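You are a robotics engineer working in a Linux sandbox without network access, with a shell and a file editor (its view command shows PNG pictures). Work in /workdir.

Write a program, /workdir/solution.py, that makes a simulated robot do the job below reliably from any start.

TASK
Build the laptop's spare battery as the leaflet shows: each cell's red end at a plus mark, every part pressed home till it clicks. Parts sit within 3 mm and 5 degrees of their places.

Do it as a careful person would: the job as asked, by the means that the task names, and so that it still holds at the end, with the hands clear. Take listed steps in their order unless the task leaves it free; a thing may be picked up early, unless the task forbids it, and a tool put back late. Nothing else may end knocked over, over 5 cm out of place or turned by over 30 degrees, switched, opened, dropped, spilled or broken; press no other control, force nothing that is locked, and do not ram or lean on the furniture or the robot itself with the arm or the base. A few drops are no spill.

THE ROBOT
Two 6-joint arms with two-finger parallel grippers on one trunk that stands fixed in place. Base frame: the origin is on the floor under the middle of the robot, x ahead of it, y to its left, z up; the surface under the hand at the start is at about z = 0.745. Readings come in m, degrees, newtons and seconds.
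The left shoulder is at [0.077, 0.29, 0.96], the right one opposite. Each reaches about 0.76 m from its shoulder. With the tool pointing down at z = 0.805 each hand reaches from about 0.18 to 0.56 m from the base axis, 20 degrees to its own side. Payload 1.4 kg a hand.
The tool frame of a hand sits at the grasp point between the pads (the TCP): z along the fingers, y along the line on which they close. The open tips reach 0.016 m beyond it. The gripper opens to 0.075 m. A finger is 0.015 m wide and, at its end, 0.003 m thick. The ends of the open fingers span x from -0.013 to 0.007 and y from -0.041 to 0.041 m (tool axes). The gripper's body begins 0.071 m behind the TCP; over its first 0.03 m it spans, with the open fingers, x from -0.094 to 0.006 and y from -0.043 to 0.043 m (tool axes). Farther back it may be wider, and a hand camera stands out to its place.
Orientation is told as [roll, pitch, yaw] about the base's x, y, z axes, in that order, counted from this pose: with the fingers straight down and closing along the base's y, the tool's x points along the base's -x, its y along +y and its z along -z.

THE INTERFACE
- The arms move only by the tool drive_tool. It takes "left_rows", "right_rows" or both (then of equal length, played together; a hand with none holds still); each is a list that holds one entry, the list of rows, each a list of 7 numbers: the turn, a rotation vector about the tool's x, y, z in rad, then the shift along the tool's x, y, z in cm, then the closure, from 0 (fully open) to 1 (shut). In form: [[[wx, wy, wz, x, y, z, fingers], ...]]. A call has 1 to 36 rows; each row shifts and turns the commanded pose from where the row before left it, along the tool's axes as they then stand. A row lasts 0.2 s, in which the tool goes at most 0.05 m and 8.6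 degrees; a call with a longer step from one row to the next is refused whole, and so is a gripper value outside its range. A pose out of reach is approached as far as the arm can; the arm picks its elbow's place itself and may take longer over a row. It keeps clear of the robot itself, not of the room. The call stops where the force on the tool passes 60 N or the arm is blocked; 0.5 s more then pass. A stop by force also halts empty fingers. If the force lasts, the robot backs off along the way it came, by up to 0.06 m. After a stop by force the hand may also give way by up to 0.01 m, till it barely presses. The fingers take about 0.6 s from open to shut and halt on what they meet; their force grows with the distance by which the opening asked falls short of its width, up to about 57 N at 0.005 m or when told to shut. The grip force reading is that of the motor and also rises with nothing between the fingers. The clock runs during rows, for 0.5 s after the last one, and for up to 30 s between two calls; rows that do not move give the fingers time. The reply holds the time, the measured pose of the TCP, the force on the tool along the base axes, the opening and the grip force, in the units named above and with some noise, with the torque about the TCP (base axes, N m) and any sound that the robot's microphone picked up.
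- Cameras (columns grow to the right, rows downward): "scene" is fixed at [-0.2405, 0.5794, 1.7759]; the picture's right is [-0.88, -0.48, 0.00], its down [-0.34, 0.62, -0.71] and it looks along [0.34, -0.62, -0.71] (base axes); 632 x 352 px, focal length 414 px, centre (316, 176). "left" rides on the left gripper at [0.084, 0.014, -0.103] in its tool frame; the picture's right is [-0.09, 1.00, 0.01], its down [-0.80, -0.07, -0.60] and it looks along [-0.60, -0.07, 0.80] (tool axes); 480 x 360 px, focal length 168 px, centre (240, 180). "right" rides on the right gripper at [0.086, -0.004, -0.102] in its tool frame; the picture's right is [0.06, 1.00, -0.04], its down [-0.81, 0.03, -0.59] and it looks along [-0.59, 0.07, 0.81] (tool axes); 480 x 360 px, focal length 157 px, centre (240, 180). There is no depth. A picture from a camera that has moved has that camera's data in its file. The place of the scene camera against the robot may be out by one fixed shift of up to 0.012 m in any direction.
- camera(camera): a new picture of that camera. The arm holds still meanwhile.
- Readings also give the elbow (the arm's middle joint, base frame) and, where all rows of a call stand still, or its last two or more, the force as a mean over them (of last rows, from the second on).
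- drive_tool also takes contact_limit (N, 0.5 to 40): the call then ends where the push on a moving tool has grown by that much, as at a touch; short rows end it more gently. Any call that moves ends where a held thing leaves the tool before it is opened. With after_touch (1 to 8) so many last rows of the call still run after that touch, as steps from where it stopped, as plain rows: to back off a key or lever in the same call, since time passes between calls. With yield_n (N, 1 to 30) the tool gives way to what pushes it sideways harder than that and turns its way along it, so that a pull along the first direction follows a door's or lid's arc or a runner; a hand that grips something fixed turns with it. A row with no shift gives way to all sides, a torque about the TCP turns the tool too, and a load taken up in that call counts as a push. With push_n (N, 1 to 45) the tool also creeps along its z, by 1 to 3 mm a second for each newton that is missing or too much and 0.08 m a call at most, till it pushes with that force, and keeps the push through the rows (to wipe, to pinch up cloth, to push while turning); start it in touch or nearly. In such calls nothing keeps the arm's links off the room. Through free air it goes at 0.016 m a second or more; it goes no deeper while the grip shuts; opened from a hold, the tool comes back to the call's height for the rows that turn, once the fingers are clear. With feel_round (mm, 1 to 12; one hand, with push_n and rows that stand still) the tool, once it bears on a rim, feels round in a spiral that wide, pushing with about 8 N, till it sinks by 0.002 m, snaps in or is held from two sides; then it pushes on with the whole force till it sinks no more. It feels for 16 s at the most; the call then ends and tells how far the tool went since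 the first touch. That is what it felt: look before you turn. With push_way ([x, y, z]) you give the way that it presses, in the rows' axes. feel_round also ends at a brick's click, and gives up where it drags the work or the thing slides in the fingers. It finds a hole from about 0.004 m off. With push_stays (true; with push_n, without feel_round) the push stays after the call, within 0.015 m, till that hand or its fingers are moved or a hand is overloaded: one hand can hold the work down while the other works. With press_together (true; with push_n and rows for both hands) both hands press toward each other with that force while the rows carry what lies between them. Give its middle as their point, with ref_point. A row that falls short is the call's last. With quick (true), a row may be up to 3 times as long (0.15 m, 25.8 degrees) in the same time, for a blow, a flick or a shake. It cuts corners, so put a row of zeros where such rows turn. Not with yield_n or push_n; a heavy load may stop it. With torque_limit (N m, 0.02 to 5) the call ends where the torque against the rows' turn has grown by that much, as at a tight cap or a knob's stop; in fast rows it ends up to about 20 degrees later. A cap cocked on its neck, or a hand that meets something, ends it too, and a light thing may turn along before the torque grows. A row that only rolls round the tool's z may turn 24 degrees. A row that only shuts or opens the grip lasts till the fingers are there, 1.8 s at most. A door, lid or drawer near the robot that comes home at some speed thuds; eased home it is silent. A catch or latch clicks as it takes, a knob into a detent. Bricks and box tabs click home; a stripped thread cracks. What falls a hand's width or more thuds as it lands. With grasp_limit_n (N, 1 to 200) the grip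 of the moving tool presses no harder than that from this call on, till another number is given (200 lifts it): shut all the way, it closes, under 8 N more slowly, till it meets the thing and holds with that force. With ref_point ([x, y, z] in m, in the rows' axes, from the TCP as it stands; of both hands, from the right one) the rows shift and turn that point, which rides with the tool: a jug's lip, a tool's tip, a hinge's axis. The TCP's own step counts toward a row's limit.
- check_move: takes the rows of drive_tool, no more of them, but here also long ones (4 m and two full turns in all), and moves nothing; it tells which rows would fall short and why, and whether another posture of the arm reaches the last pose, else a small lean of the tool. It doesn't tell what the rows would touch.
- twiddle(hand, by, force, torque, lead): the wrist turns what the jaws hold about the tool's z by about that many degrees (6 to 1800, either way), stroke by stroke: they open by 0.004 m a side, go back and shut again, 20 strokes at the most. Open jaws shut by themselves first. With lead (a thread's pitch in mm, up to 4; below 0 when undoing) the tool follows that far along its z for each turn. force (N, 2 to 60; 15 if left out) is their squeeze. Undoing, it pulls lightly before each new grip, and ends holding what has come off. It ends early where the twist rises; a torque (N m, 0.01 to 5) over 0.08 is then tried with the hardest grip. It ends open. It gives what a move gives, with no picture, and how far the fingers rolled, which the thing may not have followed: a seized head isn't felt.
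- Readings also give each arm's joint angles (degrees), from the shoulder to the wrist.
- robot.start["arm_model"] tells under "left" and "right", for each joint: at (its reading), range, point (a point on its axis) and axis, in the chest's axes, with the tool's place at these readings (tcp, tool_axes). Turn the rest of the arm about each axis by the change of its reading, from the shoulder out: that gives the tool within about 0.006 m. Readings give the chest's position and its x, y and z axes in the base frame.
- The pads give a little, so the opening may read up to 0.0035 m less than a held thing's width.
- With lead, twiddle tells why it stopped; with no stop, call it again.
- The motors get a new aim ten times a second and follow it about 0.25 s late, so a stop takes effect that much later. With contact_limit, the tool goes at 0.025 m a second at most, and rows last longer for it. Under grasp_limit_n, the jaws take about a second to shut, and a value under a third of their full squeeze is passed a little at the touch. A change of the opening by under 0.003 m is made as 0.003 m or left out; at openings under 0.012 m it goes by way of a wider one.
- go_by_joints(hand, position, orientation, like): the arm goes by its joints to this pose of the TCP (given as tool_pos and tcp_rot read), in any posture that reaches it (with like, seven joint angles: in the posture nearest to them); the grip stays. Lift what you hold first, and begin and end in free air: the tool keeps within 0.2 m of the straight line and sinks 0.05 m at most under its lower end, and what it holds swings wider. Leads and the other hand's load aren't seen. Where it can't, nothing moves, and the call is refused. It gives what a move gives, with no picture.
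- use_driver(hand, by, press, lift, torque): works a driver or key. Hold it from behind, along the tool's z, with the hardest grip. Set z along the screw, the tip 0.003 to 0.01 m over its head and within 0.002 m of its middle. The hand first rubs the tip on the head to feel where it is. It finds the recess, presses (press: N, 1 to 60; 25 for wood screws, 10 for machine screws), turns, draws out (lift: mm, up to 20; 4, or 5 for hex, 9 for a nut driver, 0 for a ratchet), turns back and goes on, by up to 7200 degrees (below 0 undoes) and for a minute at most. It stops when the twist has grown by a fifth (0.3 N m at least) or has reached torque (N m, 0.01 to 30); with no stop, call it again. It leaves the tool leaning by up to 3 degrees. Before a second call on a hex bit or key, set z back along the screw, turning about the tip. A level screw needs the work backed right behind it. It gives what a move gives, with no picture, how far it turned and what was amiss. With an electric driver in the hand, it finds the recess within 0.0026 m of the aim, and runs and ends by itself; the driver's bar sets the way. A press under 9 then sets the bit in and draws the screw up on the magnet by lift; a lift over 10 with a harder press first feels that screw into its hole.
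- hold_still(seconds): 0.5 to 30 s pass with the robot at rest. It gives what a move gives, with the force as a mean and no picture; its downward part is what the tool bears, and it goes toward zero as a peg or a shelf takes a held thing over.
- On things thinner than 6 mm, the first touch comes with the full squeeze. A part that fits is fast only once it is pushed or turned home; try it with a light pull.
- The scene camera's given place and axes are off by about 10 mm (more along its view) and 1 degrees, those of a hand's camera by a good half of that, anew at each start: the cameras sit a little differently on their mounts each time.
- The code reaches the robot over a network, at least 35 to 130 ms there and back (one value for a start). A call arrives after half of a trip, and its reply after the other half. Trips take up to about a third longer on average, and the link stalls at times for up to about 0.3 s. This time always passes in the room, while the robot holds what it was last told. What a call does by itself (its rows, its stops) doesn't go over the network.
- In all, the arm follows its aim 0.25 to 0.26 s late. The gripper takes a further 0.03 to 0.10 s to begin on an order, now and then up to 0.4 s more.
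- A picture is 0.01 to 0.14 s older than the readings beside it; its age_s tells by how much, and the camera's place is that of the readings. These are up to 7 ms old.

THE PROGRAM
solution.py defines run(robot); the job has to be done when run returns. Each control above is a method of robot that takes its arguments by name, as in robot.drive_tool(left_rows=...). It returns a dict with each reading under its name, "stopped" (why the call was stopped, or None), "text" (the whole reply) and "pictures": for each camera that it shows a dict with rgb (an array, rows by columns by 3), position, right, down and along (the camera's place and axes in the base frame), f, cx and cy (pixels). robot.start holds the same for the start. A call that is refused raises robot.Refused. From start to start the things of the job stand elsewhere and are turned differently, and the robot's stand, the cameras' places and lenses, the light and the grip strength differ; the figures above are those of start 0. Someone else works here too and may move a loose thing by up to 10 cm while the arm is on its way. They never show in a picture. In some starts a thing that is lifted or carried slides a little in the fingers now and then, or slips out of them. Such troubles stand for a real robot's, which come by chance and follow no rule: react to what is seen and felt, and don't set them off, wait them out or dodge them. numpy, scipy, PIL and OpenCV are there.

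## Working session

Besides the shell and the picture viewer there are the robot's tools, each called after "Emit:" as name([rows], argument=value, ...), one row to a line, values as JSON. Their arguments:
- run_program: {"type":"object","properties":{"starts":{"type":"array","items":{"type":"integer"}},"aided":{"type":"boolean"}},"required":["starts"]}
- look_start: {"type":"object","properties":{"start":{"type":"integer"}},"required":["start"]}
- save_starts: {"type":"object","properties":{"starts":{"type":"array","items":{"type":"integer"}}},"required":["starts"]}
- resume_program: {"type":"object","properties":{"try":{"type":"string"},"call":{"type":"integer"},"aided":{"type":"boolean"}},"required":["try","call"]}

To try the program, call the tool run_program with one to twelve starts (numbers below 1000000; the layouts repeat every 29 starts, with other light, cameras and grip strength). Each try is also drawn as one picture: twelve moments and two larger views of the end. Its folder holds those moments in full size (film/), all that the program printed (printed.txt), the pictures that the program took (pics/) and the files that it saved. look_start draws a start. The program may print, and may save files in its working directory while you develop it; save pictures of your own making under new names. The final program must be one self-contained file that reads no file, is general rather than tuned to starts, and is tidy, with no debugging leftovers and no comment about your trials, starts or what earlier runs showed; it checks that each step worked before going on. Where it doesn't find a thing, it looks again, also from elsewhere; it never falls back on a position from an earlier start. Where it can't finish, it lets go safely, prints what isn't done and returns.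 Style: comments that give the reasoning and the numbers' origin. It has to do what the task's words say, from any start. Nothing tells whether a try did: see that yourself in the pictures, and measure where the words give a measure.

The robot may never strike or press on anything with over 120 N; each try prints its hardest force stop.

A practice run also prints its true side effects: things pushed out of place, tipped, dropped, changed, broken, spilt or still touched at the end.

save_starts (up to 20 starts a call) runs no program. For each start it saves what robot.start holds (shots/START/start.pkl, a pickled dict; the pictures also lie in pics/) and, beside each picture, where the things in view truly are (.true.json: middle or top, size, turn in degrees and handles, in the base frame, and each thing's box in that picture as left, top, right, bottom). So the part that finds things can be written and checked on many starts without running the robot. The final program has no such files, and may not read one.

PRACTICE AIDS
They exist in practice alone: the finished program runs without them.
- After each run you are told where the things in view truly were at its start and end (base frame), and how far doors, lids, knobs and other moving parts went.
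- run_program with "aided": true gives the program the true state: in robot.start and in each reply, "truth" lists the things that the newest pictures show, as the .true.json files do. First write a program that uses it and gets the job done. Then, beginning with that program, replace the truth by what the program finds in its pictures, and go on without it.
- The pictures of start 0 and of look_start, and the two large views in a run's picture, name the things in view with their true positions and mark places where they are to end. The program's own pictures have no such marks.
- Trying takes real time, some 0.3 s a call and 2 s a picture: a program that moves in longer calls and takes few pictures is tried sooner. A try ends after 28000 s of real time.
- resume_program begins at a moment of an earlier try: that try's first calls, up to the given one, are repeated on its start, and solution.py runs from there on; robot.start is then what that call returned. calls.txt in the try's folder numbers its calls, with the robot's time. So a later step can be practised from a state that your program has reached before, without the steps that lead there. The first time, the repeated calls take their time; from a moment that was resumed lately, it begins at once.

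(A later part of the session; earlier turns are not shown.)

```bash
cd /workdir && ls && ls src dev runs && wc -l src/*.py && cat dev/build.sh && cat dev/aid.py dev/wrap.py dev/resume.sh
```

```text
__pycache__
dev
pics
runs
shots
solution.py
src
start0
v
dev:
aid.py
base.py
build.sh
c.py
cal.pkl
cu.py
cu2.py
e1.py
e2.py
e3.py
e4.py
e5.py
e6.py
ed.py
fing.pkl
fitm.py
fr.py
fr2.py
kin.py
lib.py
mont.py
resume.sh
sh.pkl
show.py
t1.py
t10.py
t2.py
t3.py
t4.py
t5.py
t6.py
t7.py
t8.py
t9.py
tr.py
trk.py
wrap.py
x1.py
x2.py
x3.py
x4.py

runs:
002_start0
003_start0
004_start0
004_start3
004_start6
004_start7
005_start7
006_start0
006_start3
007_start0
008_start0
008_start6
009_start6
010_start6
011_start0
012_start0
013_start0
014_start0
014_start3
014_start8
015_start0
016_start1
017_start1
018_start1
018_start4
018_start5
018_start7

src:
10_geometry.py
20_shapes.py
30_vision.py
40_model.py
50_arm.py
60_find.py
70_bench.py
80_job.py
  106 src/10_geometry.py
  115 src/20_shapes.py
  193 src/30_vision.py
  145 src/40_model.py
  159 src/50_arm.py
  111 src/60_find.py
  232 src/70_bench.py
  357 src/80_job.py
 1418 total
#!/bin/bash
# usage: build.sh [extra files...]  -> lib.py and solution.py (dev build)
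cd /workdir
cat src/*.py dev/aid.py > dev/lib.py
cat src/*.py dev/aid.py "$@" dev/wrap.py > solution.py
python3 -m py_compile solution.py


# ======== aided helpers
import pickle
NAMES = {'battery cell': 'cell', 'guard board': 'guard board', 'battery connector': 'connector', 'battery lid': 'lid', 'battery shell': 'shell'}
U = np.repeat([DEG, MM], 3)
ROBOT = None
def note(*a):
    print(*[np.array2string(x.round(1) + 0., separator=' ') if isinstance(x, np.ndarray) else round(float(x), 2) if isinstance(x, (float, np.floating)) else x for x in a])
def true_of(kind, near):
    T = [t for t in ROBOT.last.get('truth', []) if NAMES.get(t['name']) == kind]
    return min(T, key=lambda t: norm(np.array(t['centre']) - near[:3, 3])) if T else None
def tell(job, thing, local):
    sh = ROBOT and true_of('shell', job.shell.pose)
    if not sh: return ''
    W = shift(np.array(sh['centre']) - Z * 8.75 * job.unit) @ turn(sh['yaw'] * DEG * Z) @ local
    t = true_of(thing.kind, W)
    if not t: return ''
    return 'TRUE %s yaw %d tilt %d sh %d %d' % ((carry(inverse(W), t['centre']) / MM).round(1), t['yaw'] - sh['yaw'], t['tilt'], sh['centre'][2] * 1000, sh['tilt'])
class _P(pickle.Pickler):
    def persistent_id(s, o):
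        if o is ROBOT and o is not None: return 'ROBOT'
        return o.__name__ if isinstance(o, type) and globals().get(o.__name__) is o else None
class _UP(pickle.Unpickler):
    def persistent_load(s, n): return globals()[n]
def checkpoint(job):
    s = job.calibration.sightings
    if job.seated: job.calibration.sightings = []
    _P(open('state%d.pkl' % ROBOT.n, 'wb')).dump(job)
    job.calibration.sightings = s
    return 'call %d t %d' % (ROBOT.n, ROBOT.last.get('time', 0))
def restore(f): return _UP(open(f, 'rb') if isinstance(f, str) else f).load()


# ======== development wrapper
import pickle, time, traceback, builtins
np.set_printoptions(suppress=True, linewidth=200)
_LOG = []
_show = builtins.print
def print(*a, **k): _show(*a, **k, file=open('log.txt', 'a'))
class _Proxy:
    def __init__(s, r): s.r = r; s.start = r.start; s.Refused = r.Refused; s.n = 0; s.last = r.start; _LOG.append(('start', {}, r.start))
    def __getattr__(s, name):
        def call(**k):
            r = getattr(s.r, name)(**k); s.n += 1; _LOG.append((name, k, r)); s.last = r
            ex = [l for l in r['text'].split('\n') if l and not l.startswith(('left_', 'right_', 'time', 'chest', 'stops so far')) and 'allow a turn' not in l]
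            if ex and name != 'camera': print('   [%d]' % s.n, ex)
            return r
        return call
_look = Arm.look
def _look2(s):
    v = _look(s); v.n = s.robot.n; _LOG.append(('view', dict(n=v.n, side=s.side, joints=v.joints, play=v.play, opening=s.opening, errors=s.model.errors.copy()), None)); return v
Arm.look = _look2
_fit = Fit.__init__
def _fit2(s, view, shape, guess, cov, others=(), *a, **k):
    _fit(s, view, shape, guess, cov, others, *a, **k)
    _LOG.append(('fit', dict(n=getattr(view, 'n', -1), size=(shape.high - shape.low) / shape.scale, scale=shape.scale, guess=guess, cov=cov, pose=s.pose, share=s.share, camera=view.camera, tool=view.tool, others=[((o.high - o.low) / o.scale, p) for o, p in others]), None))
Fit.__init__ = _fit2
_run = globals().get('experiment', run)
def run(robot):
    global ROBOT
    t = time.process_time(); ROBOT = _Proxy(robot)
    try: _run(ROBOT)
    except Exception: print(traceback.format_exc()); _show(traceback.format_exc()[-400:])
    finally: pickle.dump(_LOG, open('log.pkl', 'wb')); print('cpu', round(time.process_time() - t))
#!/bin/bash
# resume.sh RUN CALL : dev build that continues from a checkpoint
cd /workdir
dev/build.sh
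python3 - $1 $2 > /tmp/res.py <<'P'
import sys,base64,zlib,io
from dev.lib import *
from dev.lib import _P
j=restore(f'runs/{sys.argv[1]}/state{sys.argv[2]}.pkl');j.calibration.sightings=[];b=io.BytesIO();_P(b).dump(j)
print(f'''
def experiment(robot):
    import base64, zlib, io
    job = restore(io.BytesIO(zlib.decompress(base64.b64decode({base64.b64encode(zlib.compress(b.getvalue()))}))))
    for a in job.arms: a.robot = robot
    for t in job.things: t.shape = job.shape_of(t.kind)
    for kind, seat in job.seats()[len(job.seated):]:
        note('=====', kind, checkpoint(job))
        job.install(kind, seat)
    for arm in job.arms: job.park(arm)
''')
P
dev/build.sh /tmp/res.py
```

```bash
cd /workdir && cat src/10_geometry.py src/20_shapes.py src/30_vision.py
```

```text
"""Builds the six-cell laptop battery: two rows of cells, guard board, connector, lid.

The pockets leave about 0.5 mm of play, while the hands lie millimetres and degrees from where
they are read.  So the program first calibrates both arms against what the hand cameras see, then
places every part by fitting its outline and the shell's in one picture, and leaves the last
fraction of a millimetre to touch.  A part counts as done when it has clicked and is seen seated.

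Poses are 4 x 4 matrices in the base frame, in metres and radians; shapes are given in mm.
"""
import copy
import functools
import itertools

import cv2
import numpy as np
from scipy.spatial import ConvexHull
from scipy.spatial.transform import Rotation

MM = 1e-3
DEG = np.pi / 180
X, Y, Z = np.eye(3)
norm = np.linalg.norm


class Trouble(Exception):
    """A step did not work out."""


# ---------------------------------------------------------------- geometry

def skew(v):
    return np.array([[0, -v[2], v[1]], [v[2], 0, -v[0]], [-v[1], v[0], 0]])


def frame(axes, origin):
    pose = np.eye(4)
    pose[:3, :3], pose[:3, 3] = axes, origin
    return pose


def shift(by):
    return frame(np.eye(3), by)


def turn(vector):
    """The turn by a rotation vector, as a pose."""
    angle, k = norm(vector) + 1e-12, skew(vector)
    return frame(np.eye(3) + np.sin(angle) / angle * k + (1 - np.cos(angle)) / angle**2 * k @ k, 0)


def inverse(pose):
    return frame(pose[:3, :3].T, -pose[:3, :3].T @ pose[:3, 3])


def carry(pose, points):
    return np.asarray(points) @ pose[:3, :3].T + pose[:3, 3]


def turned(pose, vector):
    """The pose turned about its own origin by a rotation vector in base axes."""
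    return frame(turn(vector)[:3, :3] @ pose[:3, :3], pose[:3, 3])


def stepped(pose, step):
    """The pose after a small step (turn, then shift) in its own axes."""
    return pose @ frame(turn(step[:3])[:3, :3], step[3:])


def step_between(a, b):
    change = inverse(a) @ b
    return np.r_[Rotation.from_matrix(change[:3, :3]).as_rotvec(), change[:3, 3]]


def adjoint(pose):
    """Takes a small step in the pose's axes to the same motion in its parent's."""
    axes = pose[:3, :3]
    return np.block([[axes, np.zeros((3, 3))], [skew(pose[:3, 3]) @ axes, axes]])


def doubt(pose, degrees, millimetres, axes=np.eye(4)):
    """Covariance of a step of the pose, from standard deviations about and along the given axes."""
    root = np.kron(np.eye(2), pose[:3, :3].T @ axes[:3, :3])
    root = root * np.r_[np.ones(3) * degrees * DEG, np.ones(3) * millimetres * MM]
    return root @ root.T


def heading(vector):
    return np.arctan2(vector[1], vector[0])


def wrapped(angle):
    return (angle + np.pi) % (2 * np.pi) - np.pi


def apart(a, b):
    """Level distance between two poses."""
    return norm(a[:2, 3] - b[:2, 3])


def raised(pose, millimetres):
    return shift(Z * millimetres * MM) @ pose


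FINGERS_DOWN = frame(np.diag([-1, 1, -1]), 0)  # the tool at roll = pitch = yaw = 0


# ---------------------------------------------------------------- shapes
# All sizes were measured in close-up pictures and hold for a shell 248 mm long.  The whole kit
# is larger or smaller by one common factor, which the calibration finds.

# Each material has a key: the direction in RGB along which it stands out from those listed
# before it.  Keys of coloured materials nearly sum to zero, so shadows hardly affect them.  The
# can mirrors the room and may have any colour.
GROUND, CAN, BLACK, FINGER, TAB, WHITE, CREAM, SLOT, GREEN, GOLD, PURPLE, RED = range(12)
KEYS = np.array([(0, 0, 0), (0, 0, 0), (-.6, -1, -.75), (-1, -1, -1), (1, 1, 1), (1, 1, 1),
                 (1, .2, .3), (-1, -1, -1), (-1, 1, -.8), (1, -.5, 0), (.5, -1, .6), (1, -.6, -.6)])
KEYS /= norm(KEYS, axis=1, keepdims=True) + 1e-12

TAB_X = -122.6 + 69.2 * np.arange(4)  # the contact tabs; a cell lies between two of them
ROW_Y = 12.57


def block(xs, ys, zs, material):
    return np.array(list(itertools.product(xs, ys, zs)), float), material


def about(middle, half):
    return middle - half, middle + half


def rod(sections, material):
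    angles = np.arange(24) * 15 * DEG
    return np.array([(x, radius * np.cos(a), radius * np.sin(a)) for x, radius in sections for a in angles]), material


def cell_bays():
    """Middles of the cells' bays in the shell, in the leaflet's order: the far row comes first."""
    return [((a + b) / 2, y) for y in (ROW_Y, -ROW_Y) for a, b in zip(TAB_X, TAB_X[1:])]


def shell_solids(plus_ends=(1,) * 6):
    """Origin under its middle, x toward the connector.  plus_ends: where each bay's plus mark is."""
    wall, across, end = (0, 11), (-24, 24), TAB_X[3]
    black = [((-124, 124), (-24.9, 24.9), (0, 2.4)), ((-124, end), (-3.15, 3.15), wall),
             ((105.2, 107.7), across, wall), ((86.4, 105.2), (-20.4, 20.4), (0, 5.5)),
             ((122.6, 124), (-11.4, 11.4), (0, 4.7))]
    black += [(about(x, 1.5), across, wall) for x in TAB_X]
    for xs, inner in (((-124, end), 22), ((end, 107.7), 20.4), ((107.7, 124), 11.4)):
        black += [(xs, (side * inner, side * 24.9), wall) for side in (1, -1)]
    solids = [block(*sizes, BLACK) for sizes in black]
    solids += [block(about(x, 1.6), about(y, 5.9), (11, 16.2), TAB) for x in TAB_X for y in (ROW_Y, -ROW_Y)]
    for (x, y), way in zip(cell_bays(), plus_ends):
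        solids += [block(about(x + 24 * way, 6.2), about(y, 1.5), (2, 2.45), RED),
                   block(about(x + 24 * way, 1.5), about(y, 6.2), (2, 2.45), RED),
                   block(about(x - 25 * way, 5.2), about(y, 1.5), (2, 2.45), WHITE)]
    return solids


def cell_solids():
    """The parts have their origins in their middles, and the shell's axes once they are seated."""
    return [rod([(-32.1, 8.1), (-32, 8.1)], GROUND),  # the bare minus end mirrors the board
            rod([(-32, 8.1), (-31.3, 9.1), (22.3, 9.1)], PURPLE), rod([(22.3, 9.1), (31.8, 9.1)], RED)]


def guard_solids():
    pads = [block(about(x, 1.3), about(y, 1.3), (-6, -5.6), GOLD) for x, y in ((-2, 14.6), (1.7, 15.8), (3, 10.8))]
    return [block((-8.95, 8.95), (-20, 20), (-7.3, -5.65), GREEN), block((-6, 6), (-9.8, 9.8), (-5.65, 7.1), CAN), *pads]


def connector_solids():
    slots = [block((1, 7.2), about(y, .5), (-3, 8.9), SLOT) for y in 3 * np.arange(-2.5, 3)]
    return [block((-7.15, 7.15), (-11, 11), (-8.85, 8.85), CREAM), *slots]


def lid_solids():
    arrow = [(x, y, z) for x, y in ((99.3, 9.4), (99.3, -9.4), (118.4, 0)) for z in (8, 8.8)]
    return [block((-126.75, 126.75), (-27.65, 27.65), (-8.7, 8.7), BLACK),
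            block((-86, 25.8), (-18.5, 18.5), (8, 8.8), WHITE), (np.array(arrow), WHITE)]


# Sections of a finger in tool axes: z, x of the edge toward the camera, thickness, x of the other edge.
FINGER_SECTIONS = [(16, 4.1, 1.8, -4.1), (12.6, 8.1, 2, -7.5), (3.6, 6.8, 4.6, -15.7), (-8.4, 6.2, 6.9, -23.4),
                   (-22.4, 7.8, 10.8, -32.3), (-36.4, 7.1, 17.5, -41.2), (-50.4, 7.4, 23, -49.6)]


def finger_solids(opening):
    solids = []
    for side in (1, -1):
        rings = [[(near + 1, 0, z), (near, thick, z), (far + 1, 1.5, z), (far, 0, z)]
                 for z, near, thick, far in FINGER_SECTIONS]
        rings = (np.array(rings) + Y * opening / MM / 2) * (1, side, 1)
        solids += [(np.vstack(pair), FINGER) for pair in zip(rings, rings[1:])]
    return solids


class Shape:
    """A union of convex solids, with sample points every `gap` mm along their edges."""

    def __init__(self, solids, scale=1., gap=1.):
        self.solids, points, along, normals = [], [], [], []
        for corners, material in solids:
            hull = ConvexHull(corners)
            planes = hull.equations.round(5) + 0.
            self.solids.append((np.unique(planes, axis=0) * (1, 1, 1, scale * MM), corners * scale * MM, material))
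            for (i, k), j in np.ndenumerate(hull.neighbors):
                a, b = corners[np.delete(hull.simplices[i], k)]
                if j > i and planes[i, :3] @ planes[j, :3] < .9999 and norm(b - a) > 1.5:
                    count = max(1, int(norm(b - a) / gap))
                    points += [a + (b - a) * (n + .5) / count for n in range(count)]
                    along += [(b - a) / norm(b - a)] * count
                    normals += [planes[[i, j], :3]] * count
        self.points, self.along, self.normals = np.array(points) * scale * MM, np.array(along), np.array(normals)
        self.low, self.high = self.points.min(0), self.points.max(0)
        self.corners = np.array(list(itertools.product(*zip(self.low, self.high))))
        self.scale, self.gap = scale, gap * MM

    def distance(self, points):
        """About how far the nearest of the points (in the shape's frame) lies outside."""
        return min((points @ planes[:, :3].T + planes[:, 3]).max(1).min() for planes, _, _ in self.solids)


# ---------------------------------------------------------------- fitting shapes to pictures

class View:
    """One picture of a hand camera, with the arm's state when it was taken."""

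    def __init__(self, arm, picture):
        self.arm, self.joints, self.play = arm, arm.joints, arm.play
        self.rgb, self.focal = picture['rgb'].astype('f4'), picture['f']
        self.centre = np.array([picture['cx'], picture['cy']]) - .5
        self.fingers = Shape(finger_solids(arm.opening))
        self.place()

    def place(self):
        """Take the poses of tool and camera from the arm's present calibration."""
        self.tool = self.arm.model.true_pose(self.joints, self.play)
        self.camera = self.tool @ self.arm.model.mount
        self.inward = inverse(self.camera)

    def pixels(self, points):
        seen = carry(self.inward, points)
        return seen[..., :2] / np.maximum(seen[..., 2:], MM) * self.focal + self.centre

    def rays(self, pixels):
        """Base directions through the pixels, of unit depth."""
        return (pixels - self.centre) / self.focal @ self.camera[:3, :2].T + self.camera[:3, 2]

    def inside(self, pixels):
        return (abs(pixels - self.centre) < self.centre - 4).all(-1)

    def colours(self, pixels, image=None):
        """Interpolated colours at a 2-D array of pixels."""
        return cv2.remap(self.rgb if image is None else image, pixels.astype('f4'), None,
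                         cv2.INTER_LINEAR, borderMode=cv2.BORDER_REPLICATE)

    def trace(self, scene, pixels):
        """Depth, material, normal and owner of what the pixels show of the (shape, pose) list."""
        flat = pixels.reshape(-1, 2)
        rays, (columns, rows) = self.rays(flat), flat.T.copy()
        depth, normal = np.full(len(flat), 9.), np.zeros((len(flat), 3))
        material, owner = np.full(len(flat), GROUND), np.full(len(flat), -1)
        for number, (shape, pose) in enumerate([*scene, (self.fingers, self.tool)]):
            eye = carry(inverse(pose), self.camera[:3, 3])
            for planes, corners, stuff in shape.solids:
                box = self.pixels(carry(pose, corners))
                low, high = box.min(0), box.max(0)
                i = np.flatnonzero((columns > low[0]) & (columns < high[0]) & (rows > low[1]) & (rows < high[1]))
                if len(i):
                    normals = planes[:, :3] @ pose[:3, :3].T
                    slope = rays[i] @ normals.T + 1e-12
                    meets = -(planes[:, :3] @ eye + planes[:, 3]) / slope
                    entries = np.where(slope < 0, meets, 0)
                    entry = entries.max(1)
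                    hit = (entry > 0) & (entry < np.minimum(np.where(slope > 0, meets, 9).min(1), depth[i]))
                    i = i[hit]
                    depth[i], material[i], owner[i] = entry[hit], stuff, number
                    normal[i] = normals[entries[hit].argmax(1)]
        return [a.reshape(pixels.shape[:-1] + a.shape[1:]) for a in (depth, material, normal, owner)]


class Outline:
    """The edge points of a shape that a view should show, and how the colour changes across each."""

    def __init__(self, view, shape, pose, others=()):
        self.view, self.pose = view, pose
        eye = carry(inverse(pose), view.camera[:3, 3])
        facing = np.einsum('nkj,nj->nk', shape.normals, eye - shape.points) > 0
        smooth = (shape.normals[:, 0] * shape.normals[:, 1]).sum(1) > .9
        pixels = view.pixels(carry(pose, shape.points))
        keep = facing.any(1) & ~(smooth & facing.all(1)) & view.inside(pixels)
        points, pixels = shape.points[keep], pixels[keep]
        along = view.pixels(carry(pose, points + shape.along[keep] * shape.gap)) - pixels
        spacing = norm(along, axis=1) + 1e-9
        across = along[:, ::-1] * (-1, 1) / spacing[:, None]

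        # An edge is of use if nothing hides it and no other edge runs within 1.5 px of it.
        probes = pixels + np.array([-1.5, -.15, .15, 1.5])[:, None, None] * across
        depth, material, normal, owner = view.trace([(shape, pose), *others], probes)
        alike = np.where(material[1:] == GROUND, 1, (normal[1:] * normal[:-1]).sum(2)) * (material[1:] == material[:-1])
        keep = (alike[0] > .5) & (alike[1] < .9) & (alike[2] > .5) & (owner[1:3] == 0).any(0)
        keep &= depth[1:3].min(0) > carry(view.inward @ pose, points)[:, 2] - 3 * MM

        # At a fold of the shell the upward face is the brighter; a fold of can or connector may go either way.
        before, after = material[1], material[2]
        change = KEYS[np.maximum(before, after)] * np.sign(after - before)[:, None]
        rise = normal[2, :, 2] - normal[1, :, 2]
        shaded = (before == after) & np.isin(before, (BLACK, TAB)) & (abs(rise) > .5)
        change[shaded] = KEYS[WHITE] * np.sign(rise[shaded, None])
        keep &= (before != after) | shaded | np.isin(before, (CAN, CREAM))
        keep &= (np.minimum(before, after) != BLACK) | (np.maximum(before, after) != FINGER)
        self.points, self.pixels, self.across, self.change = points[keep], pixels[keep], across[keep], change[keep]
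        self.weight = np.minimum(1, spacing[keep])  # no more than one vote to a pixel
        self.signed = self.change.any(1)
        self.usable = self.weight.sum() > 12

    def strength(self, slope):
        """How much colour slopes (..., point, RGB) look like the expected edges."""
        return np.where(self.signed, (slope * self.change).sum(-1), .6 * norm(slope, axis=-1))

    def scores(self, steps):
        """How well the picture bears the outline out after each of the steps, up to 1."""
        moved = self.points @ Rotation.from_rotvec(steps[:, :3]).as_matrix().transpose(0, 2, 1) + steps[:, None, 3:]
        pixels = self.view.pixels(carry(self.pose, moved))
        sides = [self.view.colours(pixels + side * self.across) for side in (1.5, -1.5)]
        strength = self.strength(sides[0] - sides[1])
        return strength / (abs(strength) + 15) @ self.weight / self.weight.sum()

    def thin_out(self, count):
        keep = np.random.default_rng(0).permutation(len(self.points))[:count]
        for name in ('points', 'pixels', 'across', 'change', 'weight', 'signed'):
            setattr(self, name, getattr(self, name)[keep])

    def edges(self, reach):
        """The picture's edge within `reach` px of each point, to a fraction of a pixel, and its weight."""
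        offsets = np.arange(-reach - 1.5, reach + 1.6, .5)
        line = self.pixels + offsets[:, None, None] * self.across
        profile = np.mean([self.view.colours(line + k * self.across[:, ::-1] * (1, -1)) for k in (-.8, 0, .8)], 0)
        slope = self.strength((profile[4:] + profile[3:-1] - profile[1:-3] - profile[:-4]) / 2)
        left, peak, right, offsets = slope[:-2], slope[1:-1], slope[2:], offsets[3:-3]
        merit = (peak > left) * (peak >= right) * (peak > 3) * np.sqrt(abs(peak))
        merit = merit * np.exp(-.7 * (offsets[:, None] / reach)**2)
        best = merit.argmax(0), np.arange(len(self.points))
        left, peak, right = left[best], peak[best], right[best]
        offset = offsets[best[0]] + np.clip(.25 * (left - right) / np.minimum(left - 2 * peak + right, -1e-6), -1, 1)
        return self.pixels + offset[:, None] * self.across, np.clip(peak / 20, 0, 1) * (merit[best] > 0) * self.weight


def seek(view, shape, pose, cov, others=(), tries=1500):
    """Coarse match: sample poses from the doubt, then ever closer round the best.  Gives (score, pose)."""
    outline = Outline(view, shape, pose, others)
    if not outline.usable:
        return 0, pose
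    outline.thin_out(160)
    random, root, best = np.random.default_rng(0), np.linalg.cholesky(cov), np.zeros((1, 6))
    for width, count in ((1, tries), (.35, tries // 3), (.15, tries // 4), (.06, tries // 6)):
        draws = np.vstack([best, best[np.arange(count) % len(best)] + width * random.normal(size=(count, 6))])
        scores = outline.scores(draws @ root.T) - .002 * (draws**2).sum(1)
        best = draws[np.argsort(-scores)[:6]]
    return scores.max(), stepped(pose, root @ best[0])


class Fit:
    """Fine match: the pose that lays the outline on the picture's edges, given a guess and its doubt.

    `share` is the part of the outline that was found, `information` what the picture alone tells.
    """

    EDGE_ERROR = 1.2  # px; edges are found to 0.3 px, but some 15 neighbours share each error

    def __init__(self, view, shape, guess, cov, others=(), first=None, reaches=(4, 3, 2, 1.5)):
        self.pose = guess if first is None else first
        self.share, self.cov, self.information = 0, cov, np.zeros((6, 6))
        trust = np.linalg.inv(cov)
        for reach in reaches:
            outline = Outline(view, shape, self.pose, others)
            if not outline.usable:
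                return
            edges, weight = outline.edges(reach)
            for _ in range(4):
                local = view.inward @ self.pose
                seen = carry(local, outline.points)
                miss = ((edges - view.pixels(carry(self.pose, outline.points))) * outline.across).sum(1)
                pull = np.c_[outline.across, -(outline.across * seen[:, :2]).sum(1) / seen[:, 2]]
                pull = pull * view.focal / seen[:, 2:] @ local[:3, :3]
                slope = np.c_[np.cross(outline.points, pull), pull]
                weighted = slope.T * weight / (1 + (miss / (.3 * reach))**2) / self.EDGE_ERROR**2
                self.information = weighted @ slope
                self.cov = np.linalg.inv(self.information + trust)
                self.pose = stepped(self.pose, self.cov @ (weighted @ miss + trust @ step_between(self.pose, guess)))
        self.share = outline.weight[(weight > 0) & (abs(miss) < .8)].sum() / outline.weight.sum()


def marks_match(view, shape, pose, mark, base, others=()):
    """Correlation of the picture with the marks (slots, pads, label) that the pose puts on the base material."""
    box = view.pixels(carry(pose, shape.corners))
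    low, high = np.clip([box.min(0), box.max(0) + 1], 0, 2 * view.centre).astype(int)
    if (high - low).min() < 4:
        return 0
    step = max(.5, norm(high - low) / 200)
    fine = np.dstack(np.meshgrid(*[np.arange(a, b, step) for a, b in zip(low, high)]))
    _, material, normal, owner = view.trace([(shape, pose), *others], fine)
    expected = cv2.GaussianBlur(((material == mark) & (owner == 0)).astype('f4'), (0, 0), 1.5)
    both = np.dstack([expected, np.log(view.colours(fine) + 15) @ KEYS[mark]])
    pairs = [np.zeros((1, 2))]
    for axis in range(3):  # each face has its own brightness, and shadows: take out the local mean
        face = (abs(normal @ pose[:3, :3]).argmax(2) == axis) & np.isin(material, (mark, base)) & (owner == 0)
        face = cv2.morphologyEx(face.astype('f4'), cv2.MORPH_CLOSE, np.ones((3, 3)))
        face = cv2.erode(face, np.ones((5, 5)), borderValue=0) > 0
        total = cv2.GaussianBlur(np.dstack([both, face]) * face[..., None], (0, 0), norm(face.shape) / 10)[face]
        pairs.append(both[face] - total[:, :2] / total[:, 2:])
    expected, seen = np.vstack(pairs).T
    return expected @ seen / (norm(expected) + .5) / (norm(seen) + 1e-6)
```

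```bash
cd /workdir && cat src/40_model.py src/50_arm.py src/60_find.py
```

```text
# ---------------------------------------------------------------- arm model and calibration

class ArmModel:
    """Kinematics of one arm (lengths and ranges from its arm_model), with the errors of its readings."""

    LIMITS = np.array([(-148, 173), (-88, 118), (35, 175), (-88, 88), (2, 178), (-118, 118)]) * DEG
    UPPER_ARM, FOREARM, ELBOW_KINK = .264, np.hypot(.06, .245), np.arctan2(.06, .245)
    # The unknown errors: the camera's mount (turn, shift), the joints' zeros, the sag of joints 4
    # and 5 per metre of the hand's overhang, and the play in joint 1.  Their usual values and spreads:
    USUAL = np.r_[np.zeros(12), 6 * DEG, 7 * DEG, -.1 * DEG]
    SPREAD = np.r_[[.4 * DEG] * 3, 3 * MM, 3 * MM, 6 * MM, np.array([1, .5, .5, 2.5, 2.5, 2.5, 3, 3, .07]) * DEG]

    def __init__(self, sign, told_mount):
        self.sign, self.told_mount, self.errors = sign, told_mount, self.USUAL.copy()
        self.base = np.array([.06, .3 * sign, .96])
        self.pivots = self.base + [(0, 0, 0), (.02, 0, 0), (.02, 0, .264), (-.04, 0, .509), (-.04, 0, .583), (-.04, 0, .583)]
        self.axes = np.array([-sign * Z, Y, Y, Y, -sign * X, Y])
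        self.tool = frame(np.c_[X, sign * Z, -sign * Y], self.base + (.004, -.1664 * sign, .583))

    @property
    def mount(self):
        return stepped(self.told_mount, self.errors[:6])

    def forward(self, joints):
        """The tool's pose, and each joint's screw axis in the base frame."""
        pose, screws = np.eye(4), []
        for pivot, axis, angle in zip(self.pivots, self.axes, joints):
            way = pose[:3, :3] @ axis
            screws.append([*way, *skew(carry(pose, pivot)) @ way])
            link = turn(axis * angle)
            link[:3, 3] = pivot - link[:3, :3] @ pivot
            pose = pose @ link
        return pose @ self.tool, np.array(screws).T

    def backward(self, pose):
        """The joint angles for a tool pose, elbow up; out of reach they lie beyond the limits."""
        wrist = carry(pose, (-.044, 0, -.1664)) - self.base
        swing = heading(wrist)
        x, y, z = (turn(-swing * Z) @ pose)[:3, :3].T
        pitch = np.arctan2(z[0], z[2]) % (2 * np.pi)
        fifth = np.array([np.cos(pitch), 0, -np.sin(pitch)])  # the axis of joint 5
        out, up = norm(wrist[:2]) - .02 - .074 * np.sin(pitch), wrist[2] - .074 * np.cos(pitch)
        a, b = self.UPPER_ARM, self.FOREARM
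        bend = np.arccos(np.clip((out**2 + up**2 - a**2 - b**2) / (2 * a * b), -1, 1))
        shoulder = np.arctan2(out, up) - np.arctan2(b * np.sin(bend), a + b * np.cos(bend))
        elbow = bend + self.ELBOW_KINK
        return np.array([-self.sign * swing, shoulder, elbow, pitch - shoulder - elbow,
                         np.arccos(np.clip(-self.sign * z[1], -1, 1)), np.arctan2(self.sign * y @ fifth, x @ fifth)])

    def error_terms(self, joints, play):
        """How each joint's true angle depends on the errors other than the mount's."""
        pose, screws = self.forward(joints)
        weight_at = carry(pose, (-.034, 0, -.123))  # about the middle of the hand's mass
        overhang = -(np.cross(screws[:3].T, weight_at)[:, 2] + screws[5])
        return np.c_[np.eye(6), np.diag(overhang)[:, 3:5], np.eye(6)[0] * play]

    def true_pose(self, joints, play):
        return self.forward(joints + self.error_terms(joints, play) @ self.errors[6:])[0]

    def joints_for(self, pose):
        """What the joints have to read for the tool to be truly at the pose."""
        joints = self.backward(pose)
        return joints - self.error_terms(joints - self.errors[6:12], 0) @ self.errors[6:]

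    def margin(self, pose):
        """Degrees left to the nearest joint limit."""
        joints = self.backward(pose) - self.errors[6:12]
        return np.minimum(joints - self.LIMITS[:, 0], self.LIMITS[:, 1] - joints).min() / DEG

    def camera_slopes(self, view):
        """The motion of the view's camera, in the base frame, for a unit of each error."""
        terms = self.error_terms(view.joints, view.play)
        return np.c_[adjoint(view.camera), self.forward(view.joints + terms @ self.errors[6:])[1] @ terms]


class Calibration:
    """Least squares over both arms' errors, the kit's scale, the board's height and the things seen.

    A thing at rest has to come out at the same place from whichever side and posture it is seen.
    """

    def __init__(self, models):
        self.models, self.scale, self.board = models, 1., .757  # the board is 12 mm thick, the table at 0.745
        self.sightings, self.finger_fits = [], {}

    def add(self, view, thing, fit):
        local = view.inward @ fit.pose
        local[:3, 3] /= thing.shape.scale
        self.sightings.append((view, thing, local, fit.information))

    def add_fingers(self, view, fit):
        self.finger_fits[view.arm.model] = view.inward @ fit.pose, fit.information

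    def equations(self):
        """Yields (miss, its weight, its slopes by unknown, whether it may be plain wrong)."""
        yield np.array([self.scale - 1]), np.eye(1) / .05**2, {'scale': np.eye(1)}, False
        yield np.array([self.board - .757]), np.eye(1) / .01**2, {'board': np.eye(1)}, False
        for model in self.models:
            yield model.errors - model.USUAL, np.diag(model.SPREAD**-2), {model: np.eye(15)}, False
        for model, (local, information) in self.finger_fits.items():
            slopes = {model: np.c_[adjoint(model.mount), np.zeros((6, 9))]}
            loose = np.linalg.inv(information + np.eye(6)) + doubt(np.eye(4), .3, .1)
            yield step_between(np.eye(4), model.mount @ local), np.linalg.inv(loose), slopes, False
        for view, thing, local, information in self.sightings:
            seen = view.camera @ frame(local[:3, :3], local[:3, 3] * self.scale)
            by_arm = adjoint(inverse(thing.pose)) @ view.arm.model.camera_slopes(view)
            slopes = {view.arm.model: by_arm, thing: -np.eye(6),
                      'scale': np.r_[0, 0, 0, local[:3, :3].T @ local[:3, 3]][:, None]}
            jitter = by_arm[:, 6:12] * .06 * DEG  # what the model leaves unexplained in each joint
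            loose = np.linalg.inv(information + np.eye(6)) + jitter @ jitter.T
            yield step_between(thing.pose, seen), np.linalg.inv(loose), slopes, True
        for thing in self.things():  # most things lie level on the board, a few on its rails
            up, foot = thing.pose[2, :3], thing.shape.low[2] / thing.shape.scale
            yield up[:2], np.eye(2) / (.3 * DEG)**2, {thing: np.c_[skew(up)[:2], np.zeros((2, 3))]}, True
            slopes = {thing: np.r_[0, 0, 0, up][None], 'board': -np.eye(1), 'scale': np.eye(1) * foot}
            spread = (4 if thing.kind == 'shell' else .4) * MM
            yield np.array([thing.pose[2, 3] + foot * self.scale - self.board]), np.eye(1) / spread**2, slopes, True

    def things(self):
        return list(dict.fromkeys(thing for _, thing, _, _ in self.sightings))

    def solve(self, rounds=3):
        sizes = {'scale': 1, 'board': 1, **{model: 15 for model in self.models}, **{t: 6 for t in self.things()}}
        ends = np.cumsum(list(sizes.values()))
        where = {key: slice(end - size, end) for (key, size), end in zip(sizes.items(), ends)}
        for _ in range(rounds):
            normal, pull = np.zeros((ends[-1], ends[-1])), np.zeros(ends[-1])
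            for miss, weight, slopes, fallible in self.equations():
                slope = np.zeros((len(miss), ends[-1]))
                for key, part in slopes.items():
                    slope[:, where[key]] = part
                weight = weight / (1 + fallible * (miss @ weight @ miss) / (3 * len(miss)))
                normal += slope.T @ weight @ slope
                pull -= slope.T @ weight @ miss
            step = np.linalg.solve(normal, pull)
            self.scale += step[0]
            self.board += step[1]
            for model in self.models:
                model.errors += step[where[model]]
            for thing in self.things():
                thing.pose = stepped(thing.pose, step[where[thing]])
            for view in {view for view, _, _, _ in self.sightings}:
                view.place()


# ---------------------------------------------------------------- moving an arm

OPEN = .075


@functools.lru_cache(64)
def hand_points(opening):
    """Points in tool axes that outline the fingers, the gripper's body and the camera."""
    fingers = [(x, side * (opening / MM / 2 + y), z) for z, near, thick, far in FINGER_SECTIONS
               for x, y in ((near, 0), (near, thick), ((near + far) / 2, thick / 2), (far, 0)) for side in (1, -1)]
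    body = block((-94, -44, 6), (-45, -15, 15, 45), (-71,), FINGER)[0]
    camera = block((60, 115), (-35, 0, 35), (-125, -85), FINGER)[0]
    return np.vstack([fingers, body, camera]) * MM


class Arm:
    """Drives one arm to true poses.  Rows add up on the commanded pose, so that is tracked here."""

    def __init__(self, robot, side):
        self.robot, self.side, self.sign = robot, side, 1 if side == 'left' else -1
        self.command = self.read_pose(robot.start)
        self.model = ArmModel(self.sign, inverse(self.command) @ self.told_camera(robot.start['pictures'][side]))
        self.joints, self.play, self.closure = self.model.backward(self.command), 0., 0.
        self.clicks, self.parked = 0, False
        self.held = self.grip = self.hold = None  # the thing in the fingers, the grip on it, its pose in tool axes
        self.read(robot.start)

    def read_pose(self, reply):
        axes = Rotation.from_euler('xyz', reply[self.side + '_tcp_rot'], degrees=True).as_matrix()
        return frame(axes, reply[self.side + '_tool_pos']) @ FINGERS_DOWN

    @staticmethod
    def told_camera(picture):
        axes = Rotation.from_matrix(np.c_[picture['right'], picture['down'], picture['along']])
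        return frame(axes.as_matrix(), picture['position'])

    def follow(self, reading):
        joints = self.model.backward(reading)
        self.play = np.clip(self.play + (joints[0] - self.joints[0]) / (.12 * DEG), -1, 1)
        self.reading, self.joints = reading, joints

    def read(self, reply):
        self.follow(self.read_pose(reply))
        self.opening = reply[self.side + '_grip_width']
        self.force = np.array(reply[self.side + '_contact_force'])
        self.clicks += any(sound in str(reply.get('heard')) for sound in ('snap', 'click'))

    @property
    def pose(self):
        return self.model.true_pose(self.joints, self.play)

    def outline(self, pose):
        """Points round the hand and its load, with the tool at that pose."""
        load = carry(self.hold, self.held.shape.corners) if self.held else np.zeros((0, 3))
        return carry(pose, np.vstack([hand_points(OPEN), load]))

    def look(self):
        picture = self.robot.camera(camera=self.side)['pictures'][self.side]
        self.follow(self.told_camera(picture) @ inverse(self.model.told_mount))
        if self.held:
            self.held.pose = self.pose @ self.hold
        return View(self, picture)

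    def drive(self, commands, **options):
        """Play commanded poses, one to a row."""
        for first in range(0, len(commands), 36):
            poses = [self.command, *commands[first:first + 36]]
            rows = [[*(step_between(a, b) * (1, 1, 1, 100, 100, 100)).tolist(), self.closure]
                    for a, b in zip(poses, poses[1:])]
            reply = self.robot.drive_tool(**{self.side + '_rows': [rows]}, **options)
            self.read(reply)
            self.command = poses[-1]
            if 'push_n' in options:
                self.command = frame(self.command[:3, :3], self.reading[:3, 3])
            elif reply['stopped'] or 'short by' in reply['text']:
                self.command = self.reading
                raise Trouble(reply['stopped'] or f'the {self.side} arm could not reach')

    def run(self, command, pace, rest=0, **options):
        """Take the command along a straight line, `pace` metres to a row."""
        step = step_between(self.command, command)
        count = int(max(norm(step[:3]) / (8 * DEG), norm(step[3:]) / pace)) + 1
        shares = np.minimum(1, np.arange(1, count + rest + 1) / count)
        self.drive([stepped(self.command, step * share) for share in shares], **options)

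    def line(self, goal, pace=.015, **options):
        self.run(self.model.forward(self.model.joints_for(goal))[0], pace, **options)

    def nudge(self, by, twist=np.zeros(3), pace=.004, **options):
        """Shift and turn from the present command, in base axes."""
        self.run(shift(by) @ turned(self.command, twist), pace, **options)

    def steer(self, goal):
        """One closed-loop step, never upward.  The joints move in jerks of about 1 mm, hence the low gain."""
        pose = self.pose
        twist, by = step_between(pose, goal).reshape(2, 3) @ pose[:3, :3].T
        self.nudge(by * (.6, .6, by[2] < 0), twist * .6)

    def descend(self, goal, heights):
        """Come down on the goal in steps; going one way, the joints stay on one side of their friction."""
        for height in heights:
            self.steer(raised(goal, height))

    def settle(self, goal, within):
        """Steer until the tool is no more than `within` mm beside the goal, and about as low."""
        for _ in range(8):
            if apart(self.pose, goal) > within * MM or self.pose[2, 3] > goal[2, 3] + MM:
                self.steer(goal)

    def push(self, newtons, **options):
        self.drive([self.command] * 10, push_n=newtons, push_way=(-self.pose[2, :3]).tolist(), **options)

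    def withdraw(self, millimetres):
        """Rise until the tool has truly risen: the joints give about 8 mm before they turn back."""
        top = self.pose[2, 3] + millimetres * MM
        for _ in range(12):
            if top - self.pose[2, 3] > 2 * MM:
                self.nudge(Z * max(top - self.pose[2, 3], 4 * MM), pace=.008)

    def creep_up(self, millimetres):
        top = self.pose[2, 3] + millimetres * MM
        for _ in range(12):
            if self.pose[2, 3] < top:
                self.nudge(1.5 * MM * Z)

    def swing(self, goal, room):
        """Go through free air on an arc round the shoulder, so that the wrist turns the way it can.

        Where `room(pose)` falls below zero on the way, the arc is drawn toward the middle of the reach.
        """
        def polar(pose):
            offset = pose[:3, 3] - self.model.base
            yaw = heading(np.cross(pose[:3, 1], Z))
            lean = step_between(turn(yaw * Z), pose @ FINGERS_DOWN)[:3]
            return np.r_[heading(offset), norm(offset[:2]), offset[2], wrapped(yaw - heading(offset)), lean]

        def on_arc(share, pull):
            around, out, up, yaw, *lean = start + (end - start) * share
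            out += pull * min(1, 4 * share, 4 - 4 * share) * (.36 - out)
            return (shift(self.model.base) @ turn(around * Z) @ shift((out, 0, up))
                    @ turn(yaw * Z) @ turn(np.array(lean)) @ FINGERS_DOWN)

        start, end = polar(self.command), polar(self.model.forward(self.model.joints_for(goal))[0])
        arcs = {pull: [on_arc(share, pull) for share in np.linspace(0, 1, 21)] for pull in (0, .3, .6, 1)}
        pull = max(arcs, key=lambda pull: min(0, *map(room, arcs[pull][2:-2])))
        steps = np.array([step_between(a, b) for a, b in zip(arcs[pull], arcs[pull][1:])])
        rows = len(steps) * max(norm(steps[:, :3], axis=1).max() / (7.5 * DEG), norm(steps[:, 3:], axis=1).max() / .035)
        speeds = np.r_[.3, .7, np.ones(int(rows)), .7, .3, 0]
        self.drive([on_arc(share, pull) for share in np.cumsum(speeds) / speeds.sum()])
        if norm((self.reading - self.command)[:3, 3]) > 6 * MM:  # a push leaves the command at an unknown depth
            self.command = frame(self.command[:3, :3], self.reading[:3, 3])

    def set_opening(self, opening, **options):
        closure = float(np.clip(1 - opening / OPEN, 0, 1))
        if closure != self.closure:
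            self.closure = closure
            self.drive([self.command] * 4, **options)


# ---------------------------------------------------------------- finding things

SOLIDS = {'shell': shell_solids, 'cell': cell_solids, 'guard board': guard_solids,
          'connector': connector_solids, 'lid': lid_solids}


# The marks that tell which way round each kind lies, and the material that they are on.
MARKS = {'shell': (RED, BLACK), 'cell': (RED, PURPLE), 'guard board': (GOLD, GREEN),
         'connector': (SLOT, CREAM), 'lid': (WHITE, BLACK)}
# The directions in each part that can point up when it lies at rest; on its side, the guard
# board leans on the edge of its can.
UPS = {'cell': [Z], 'lid': [Z], 'connector': [Z, X, -X, Y, -Y, -Z],
       'guard board': [Z, .974 * X - .225 * Z, -.974 * X - .225 * Z, -Z]}


class Thing:
    """A part of the kit, with its believed pose and the doubt about that."""

    def __init__(self, kind, shape, pose, cov=None):
        self.kind, self.shape, self.pose = kind, shape, pose
        self.cov = doubt(pose, (1, 1, 3), 3) if cov is None else cov

    def resting(self, up, place, yaw):
        """Its pose when it lies on a level surface at the place, with that direction up."""
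        side = X if abs(up[1]) > .5 else Y
        pose = turn(yaw * Z) @ frame([np.cross(side, up), side, up], 0)
        return shift(place - Z * carry(pose, self.shape.points)[:, 2].min()) @ pose


def features(view):
    """Per pixel: log green, log red, how purple, red and green it is, and 1 where no finger hides it."""
    logs = np.log(view.rgb + 8)
    red, green, blue = (logs - .5 * np.median(logs[::4, ::4], (0, 1))).transpose(2, 0, 1)  # halves the colour cast
    hues = [np.minimum(red, blue) - green - .08, red - np.maximum(green, blue) - .4, green - np.maximum(red, blue)]
    free = np.ones(view.rgb.shape[:2], 'f4')
    for _, corners, _ in view.fingers.solids:
        cv2.fillConvexPoly(free, cv2.convexHull(view.pixels(carry(view.tool, corners)).astype('i4')), 0)
    free[int(view.pixels(carry(view.tool, -.04 * Z))[1]):] = 0
    free = cv2.erode(free, np.ones((7, 7)))
    return np.dstack([green, red, *np.clip(np.array(hues) * [[[5]], [[3]], [[1.5]]], 0, 1), free]).astype('f4') * free[..., None]


LIGHT, WARM, PURPLISH, REDDISH, GREENISH = range(5)


def shell_likeness(mean):
    body = mean(LIGHT, (-120, 120), (-22, 22))
    sides = np.minimum(mean(LIGHT, (-120, 120), (30, 46)), mean(LIGHT, (-120, 120), (-46, -30)))
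    ends = np.fmin(mean(LIGHT, (132, 150), (-22, 22)), mean(LIGHT, (-150, -132), (-22, 22)))
    return .7 * sides + .3 * ends - body + sum(mean(hue, (-120, 120), (-22, 22)) for hue in (REDDISH, PURPLISH))


def lid_likeness(mean):
    label, plain = mean(WARM, (-84, 24), (-16, 16)), mean(WARM, (32, 96), (-24, 24))
    rims = np.fmax(mean(WARM, (-84, 24), (20, 26)), mean(WARM, (-84, 24), (-26, -20)))
    sides = np.fmin(mean(LIGHT, (32, 120), (38, 50)), mean(LIGHT, (32, 120), (-50, -38)))
    dark = np.fmax(np.maximum(plain, rims), mean(WARM, (-122, -92), (-24, 24)))
    return label - dark + .5 * (sides - mean(LIGHT, (32, 96), (-24, 24)))


def cell_likeness(mean):
    body = np.minimum(mean(PURPLISH, (-30, -5), (-7, 7)), mean(PURPLISH, (-5, 20), (-7, 7)))
    beside = mean(PURPLISH, (-30, 20), (12, 16)) + mean(PURPLISH, (-30, 20), (-16, -12))
    return body * (.4 + .6 * mean(REDDISH, (24, 32), (-6, 6))) - .15 * beside


def spot_likeness(feature, half, away):
    def likeness(mean):
        near = -half, half
        around = [mean(feature, *box) for far in (about(away, 4), about(-away, 4)) for box in ((near, far), (far, near))]
        return mean(feature, near, near) - np.fmax.reduce(around)
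    return likeness


# For each kind: its likeness in a top view, the least that counts, mm to a pixel, the headings
# tried, and the height over the board (mm) at which its look is sharpest.
LOOKS = {'shell': (shell_likeness, .15, 4, range(0, 180, 4), 9),
         'lid': (lid_likeness, .3, 3, range(0, 360, 5), 18),
         'cell': (cell_likeness, .4, 2.5, range(0, 360, 10), 10),
         'guard board': (spot_likeness(GREENISH, 3, 19), .1, 2, (0,), 2),
         'connector': (spot_likeness(WARM, 7, 24), .1, 2, (0,), 10)}


def sweep(view, kind, board, scale):
    """Likely places of a kind of thing in a top view of the picture, the best first, as level poses."""
    likeness, least, pixel, headings, height = LOOKS[kind]
    image, found = features(view), []
    line = np.arange(-.36, .36, pixel * MM * scale, dtype='f4')
    grid = np.dstack([*np.meshgrid(line, line), np.zeros((len(line),) * 2, 'f4')])
    ahead = view.camera[:3, 3] + .15 * view.camera[:3, 2]
    for angle in headings:
        plane = shift([*ahead[:2], board + height * MM * scale]) @ turn(angle * DEG * Z)
        pixels = view.pixels(carry(plane, grid))
        top = np.dstack([view.colours(pixels, half) for half in np.split(image, 2, 2)]) * view.inside(pixels)[..., None]

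        def mean(feature, xs, ys):
            """The feature's mean over a rectangle (mm) laid at each spot; NaN if it's mostly unseen."""
            size = [max(1, round((b - a) / pixel)) | 1 for a, b in (xs, ys)]
            total, seen = cv2.blur(top[..., feature], size), cv2.blur(top[..., 5], size)
            return np.roll(total / np.where(seen > .5, seen, np.nan), [-round(sum(s) / 2 / pixel) for s in (ys, xs)], (0, 1))

        score = np.nan_to_num(likeness(mean))
        for spot in np.argwhere((score > least) & (score == cv2.dilate(score, np.ones((7, 7))))):
            found.append((score[tuple(spot)], plane @ shift(grid[tuple(spot)])))
    places = []
    for _, pose in sorted(found, key=lambda item: -item[0])[:400]:
        if all(apart(pose, other) > (.05 if kind in ('shell', 'lid') else .016) for other in places):
            places.append(pose)
    return places
```

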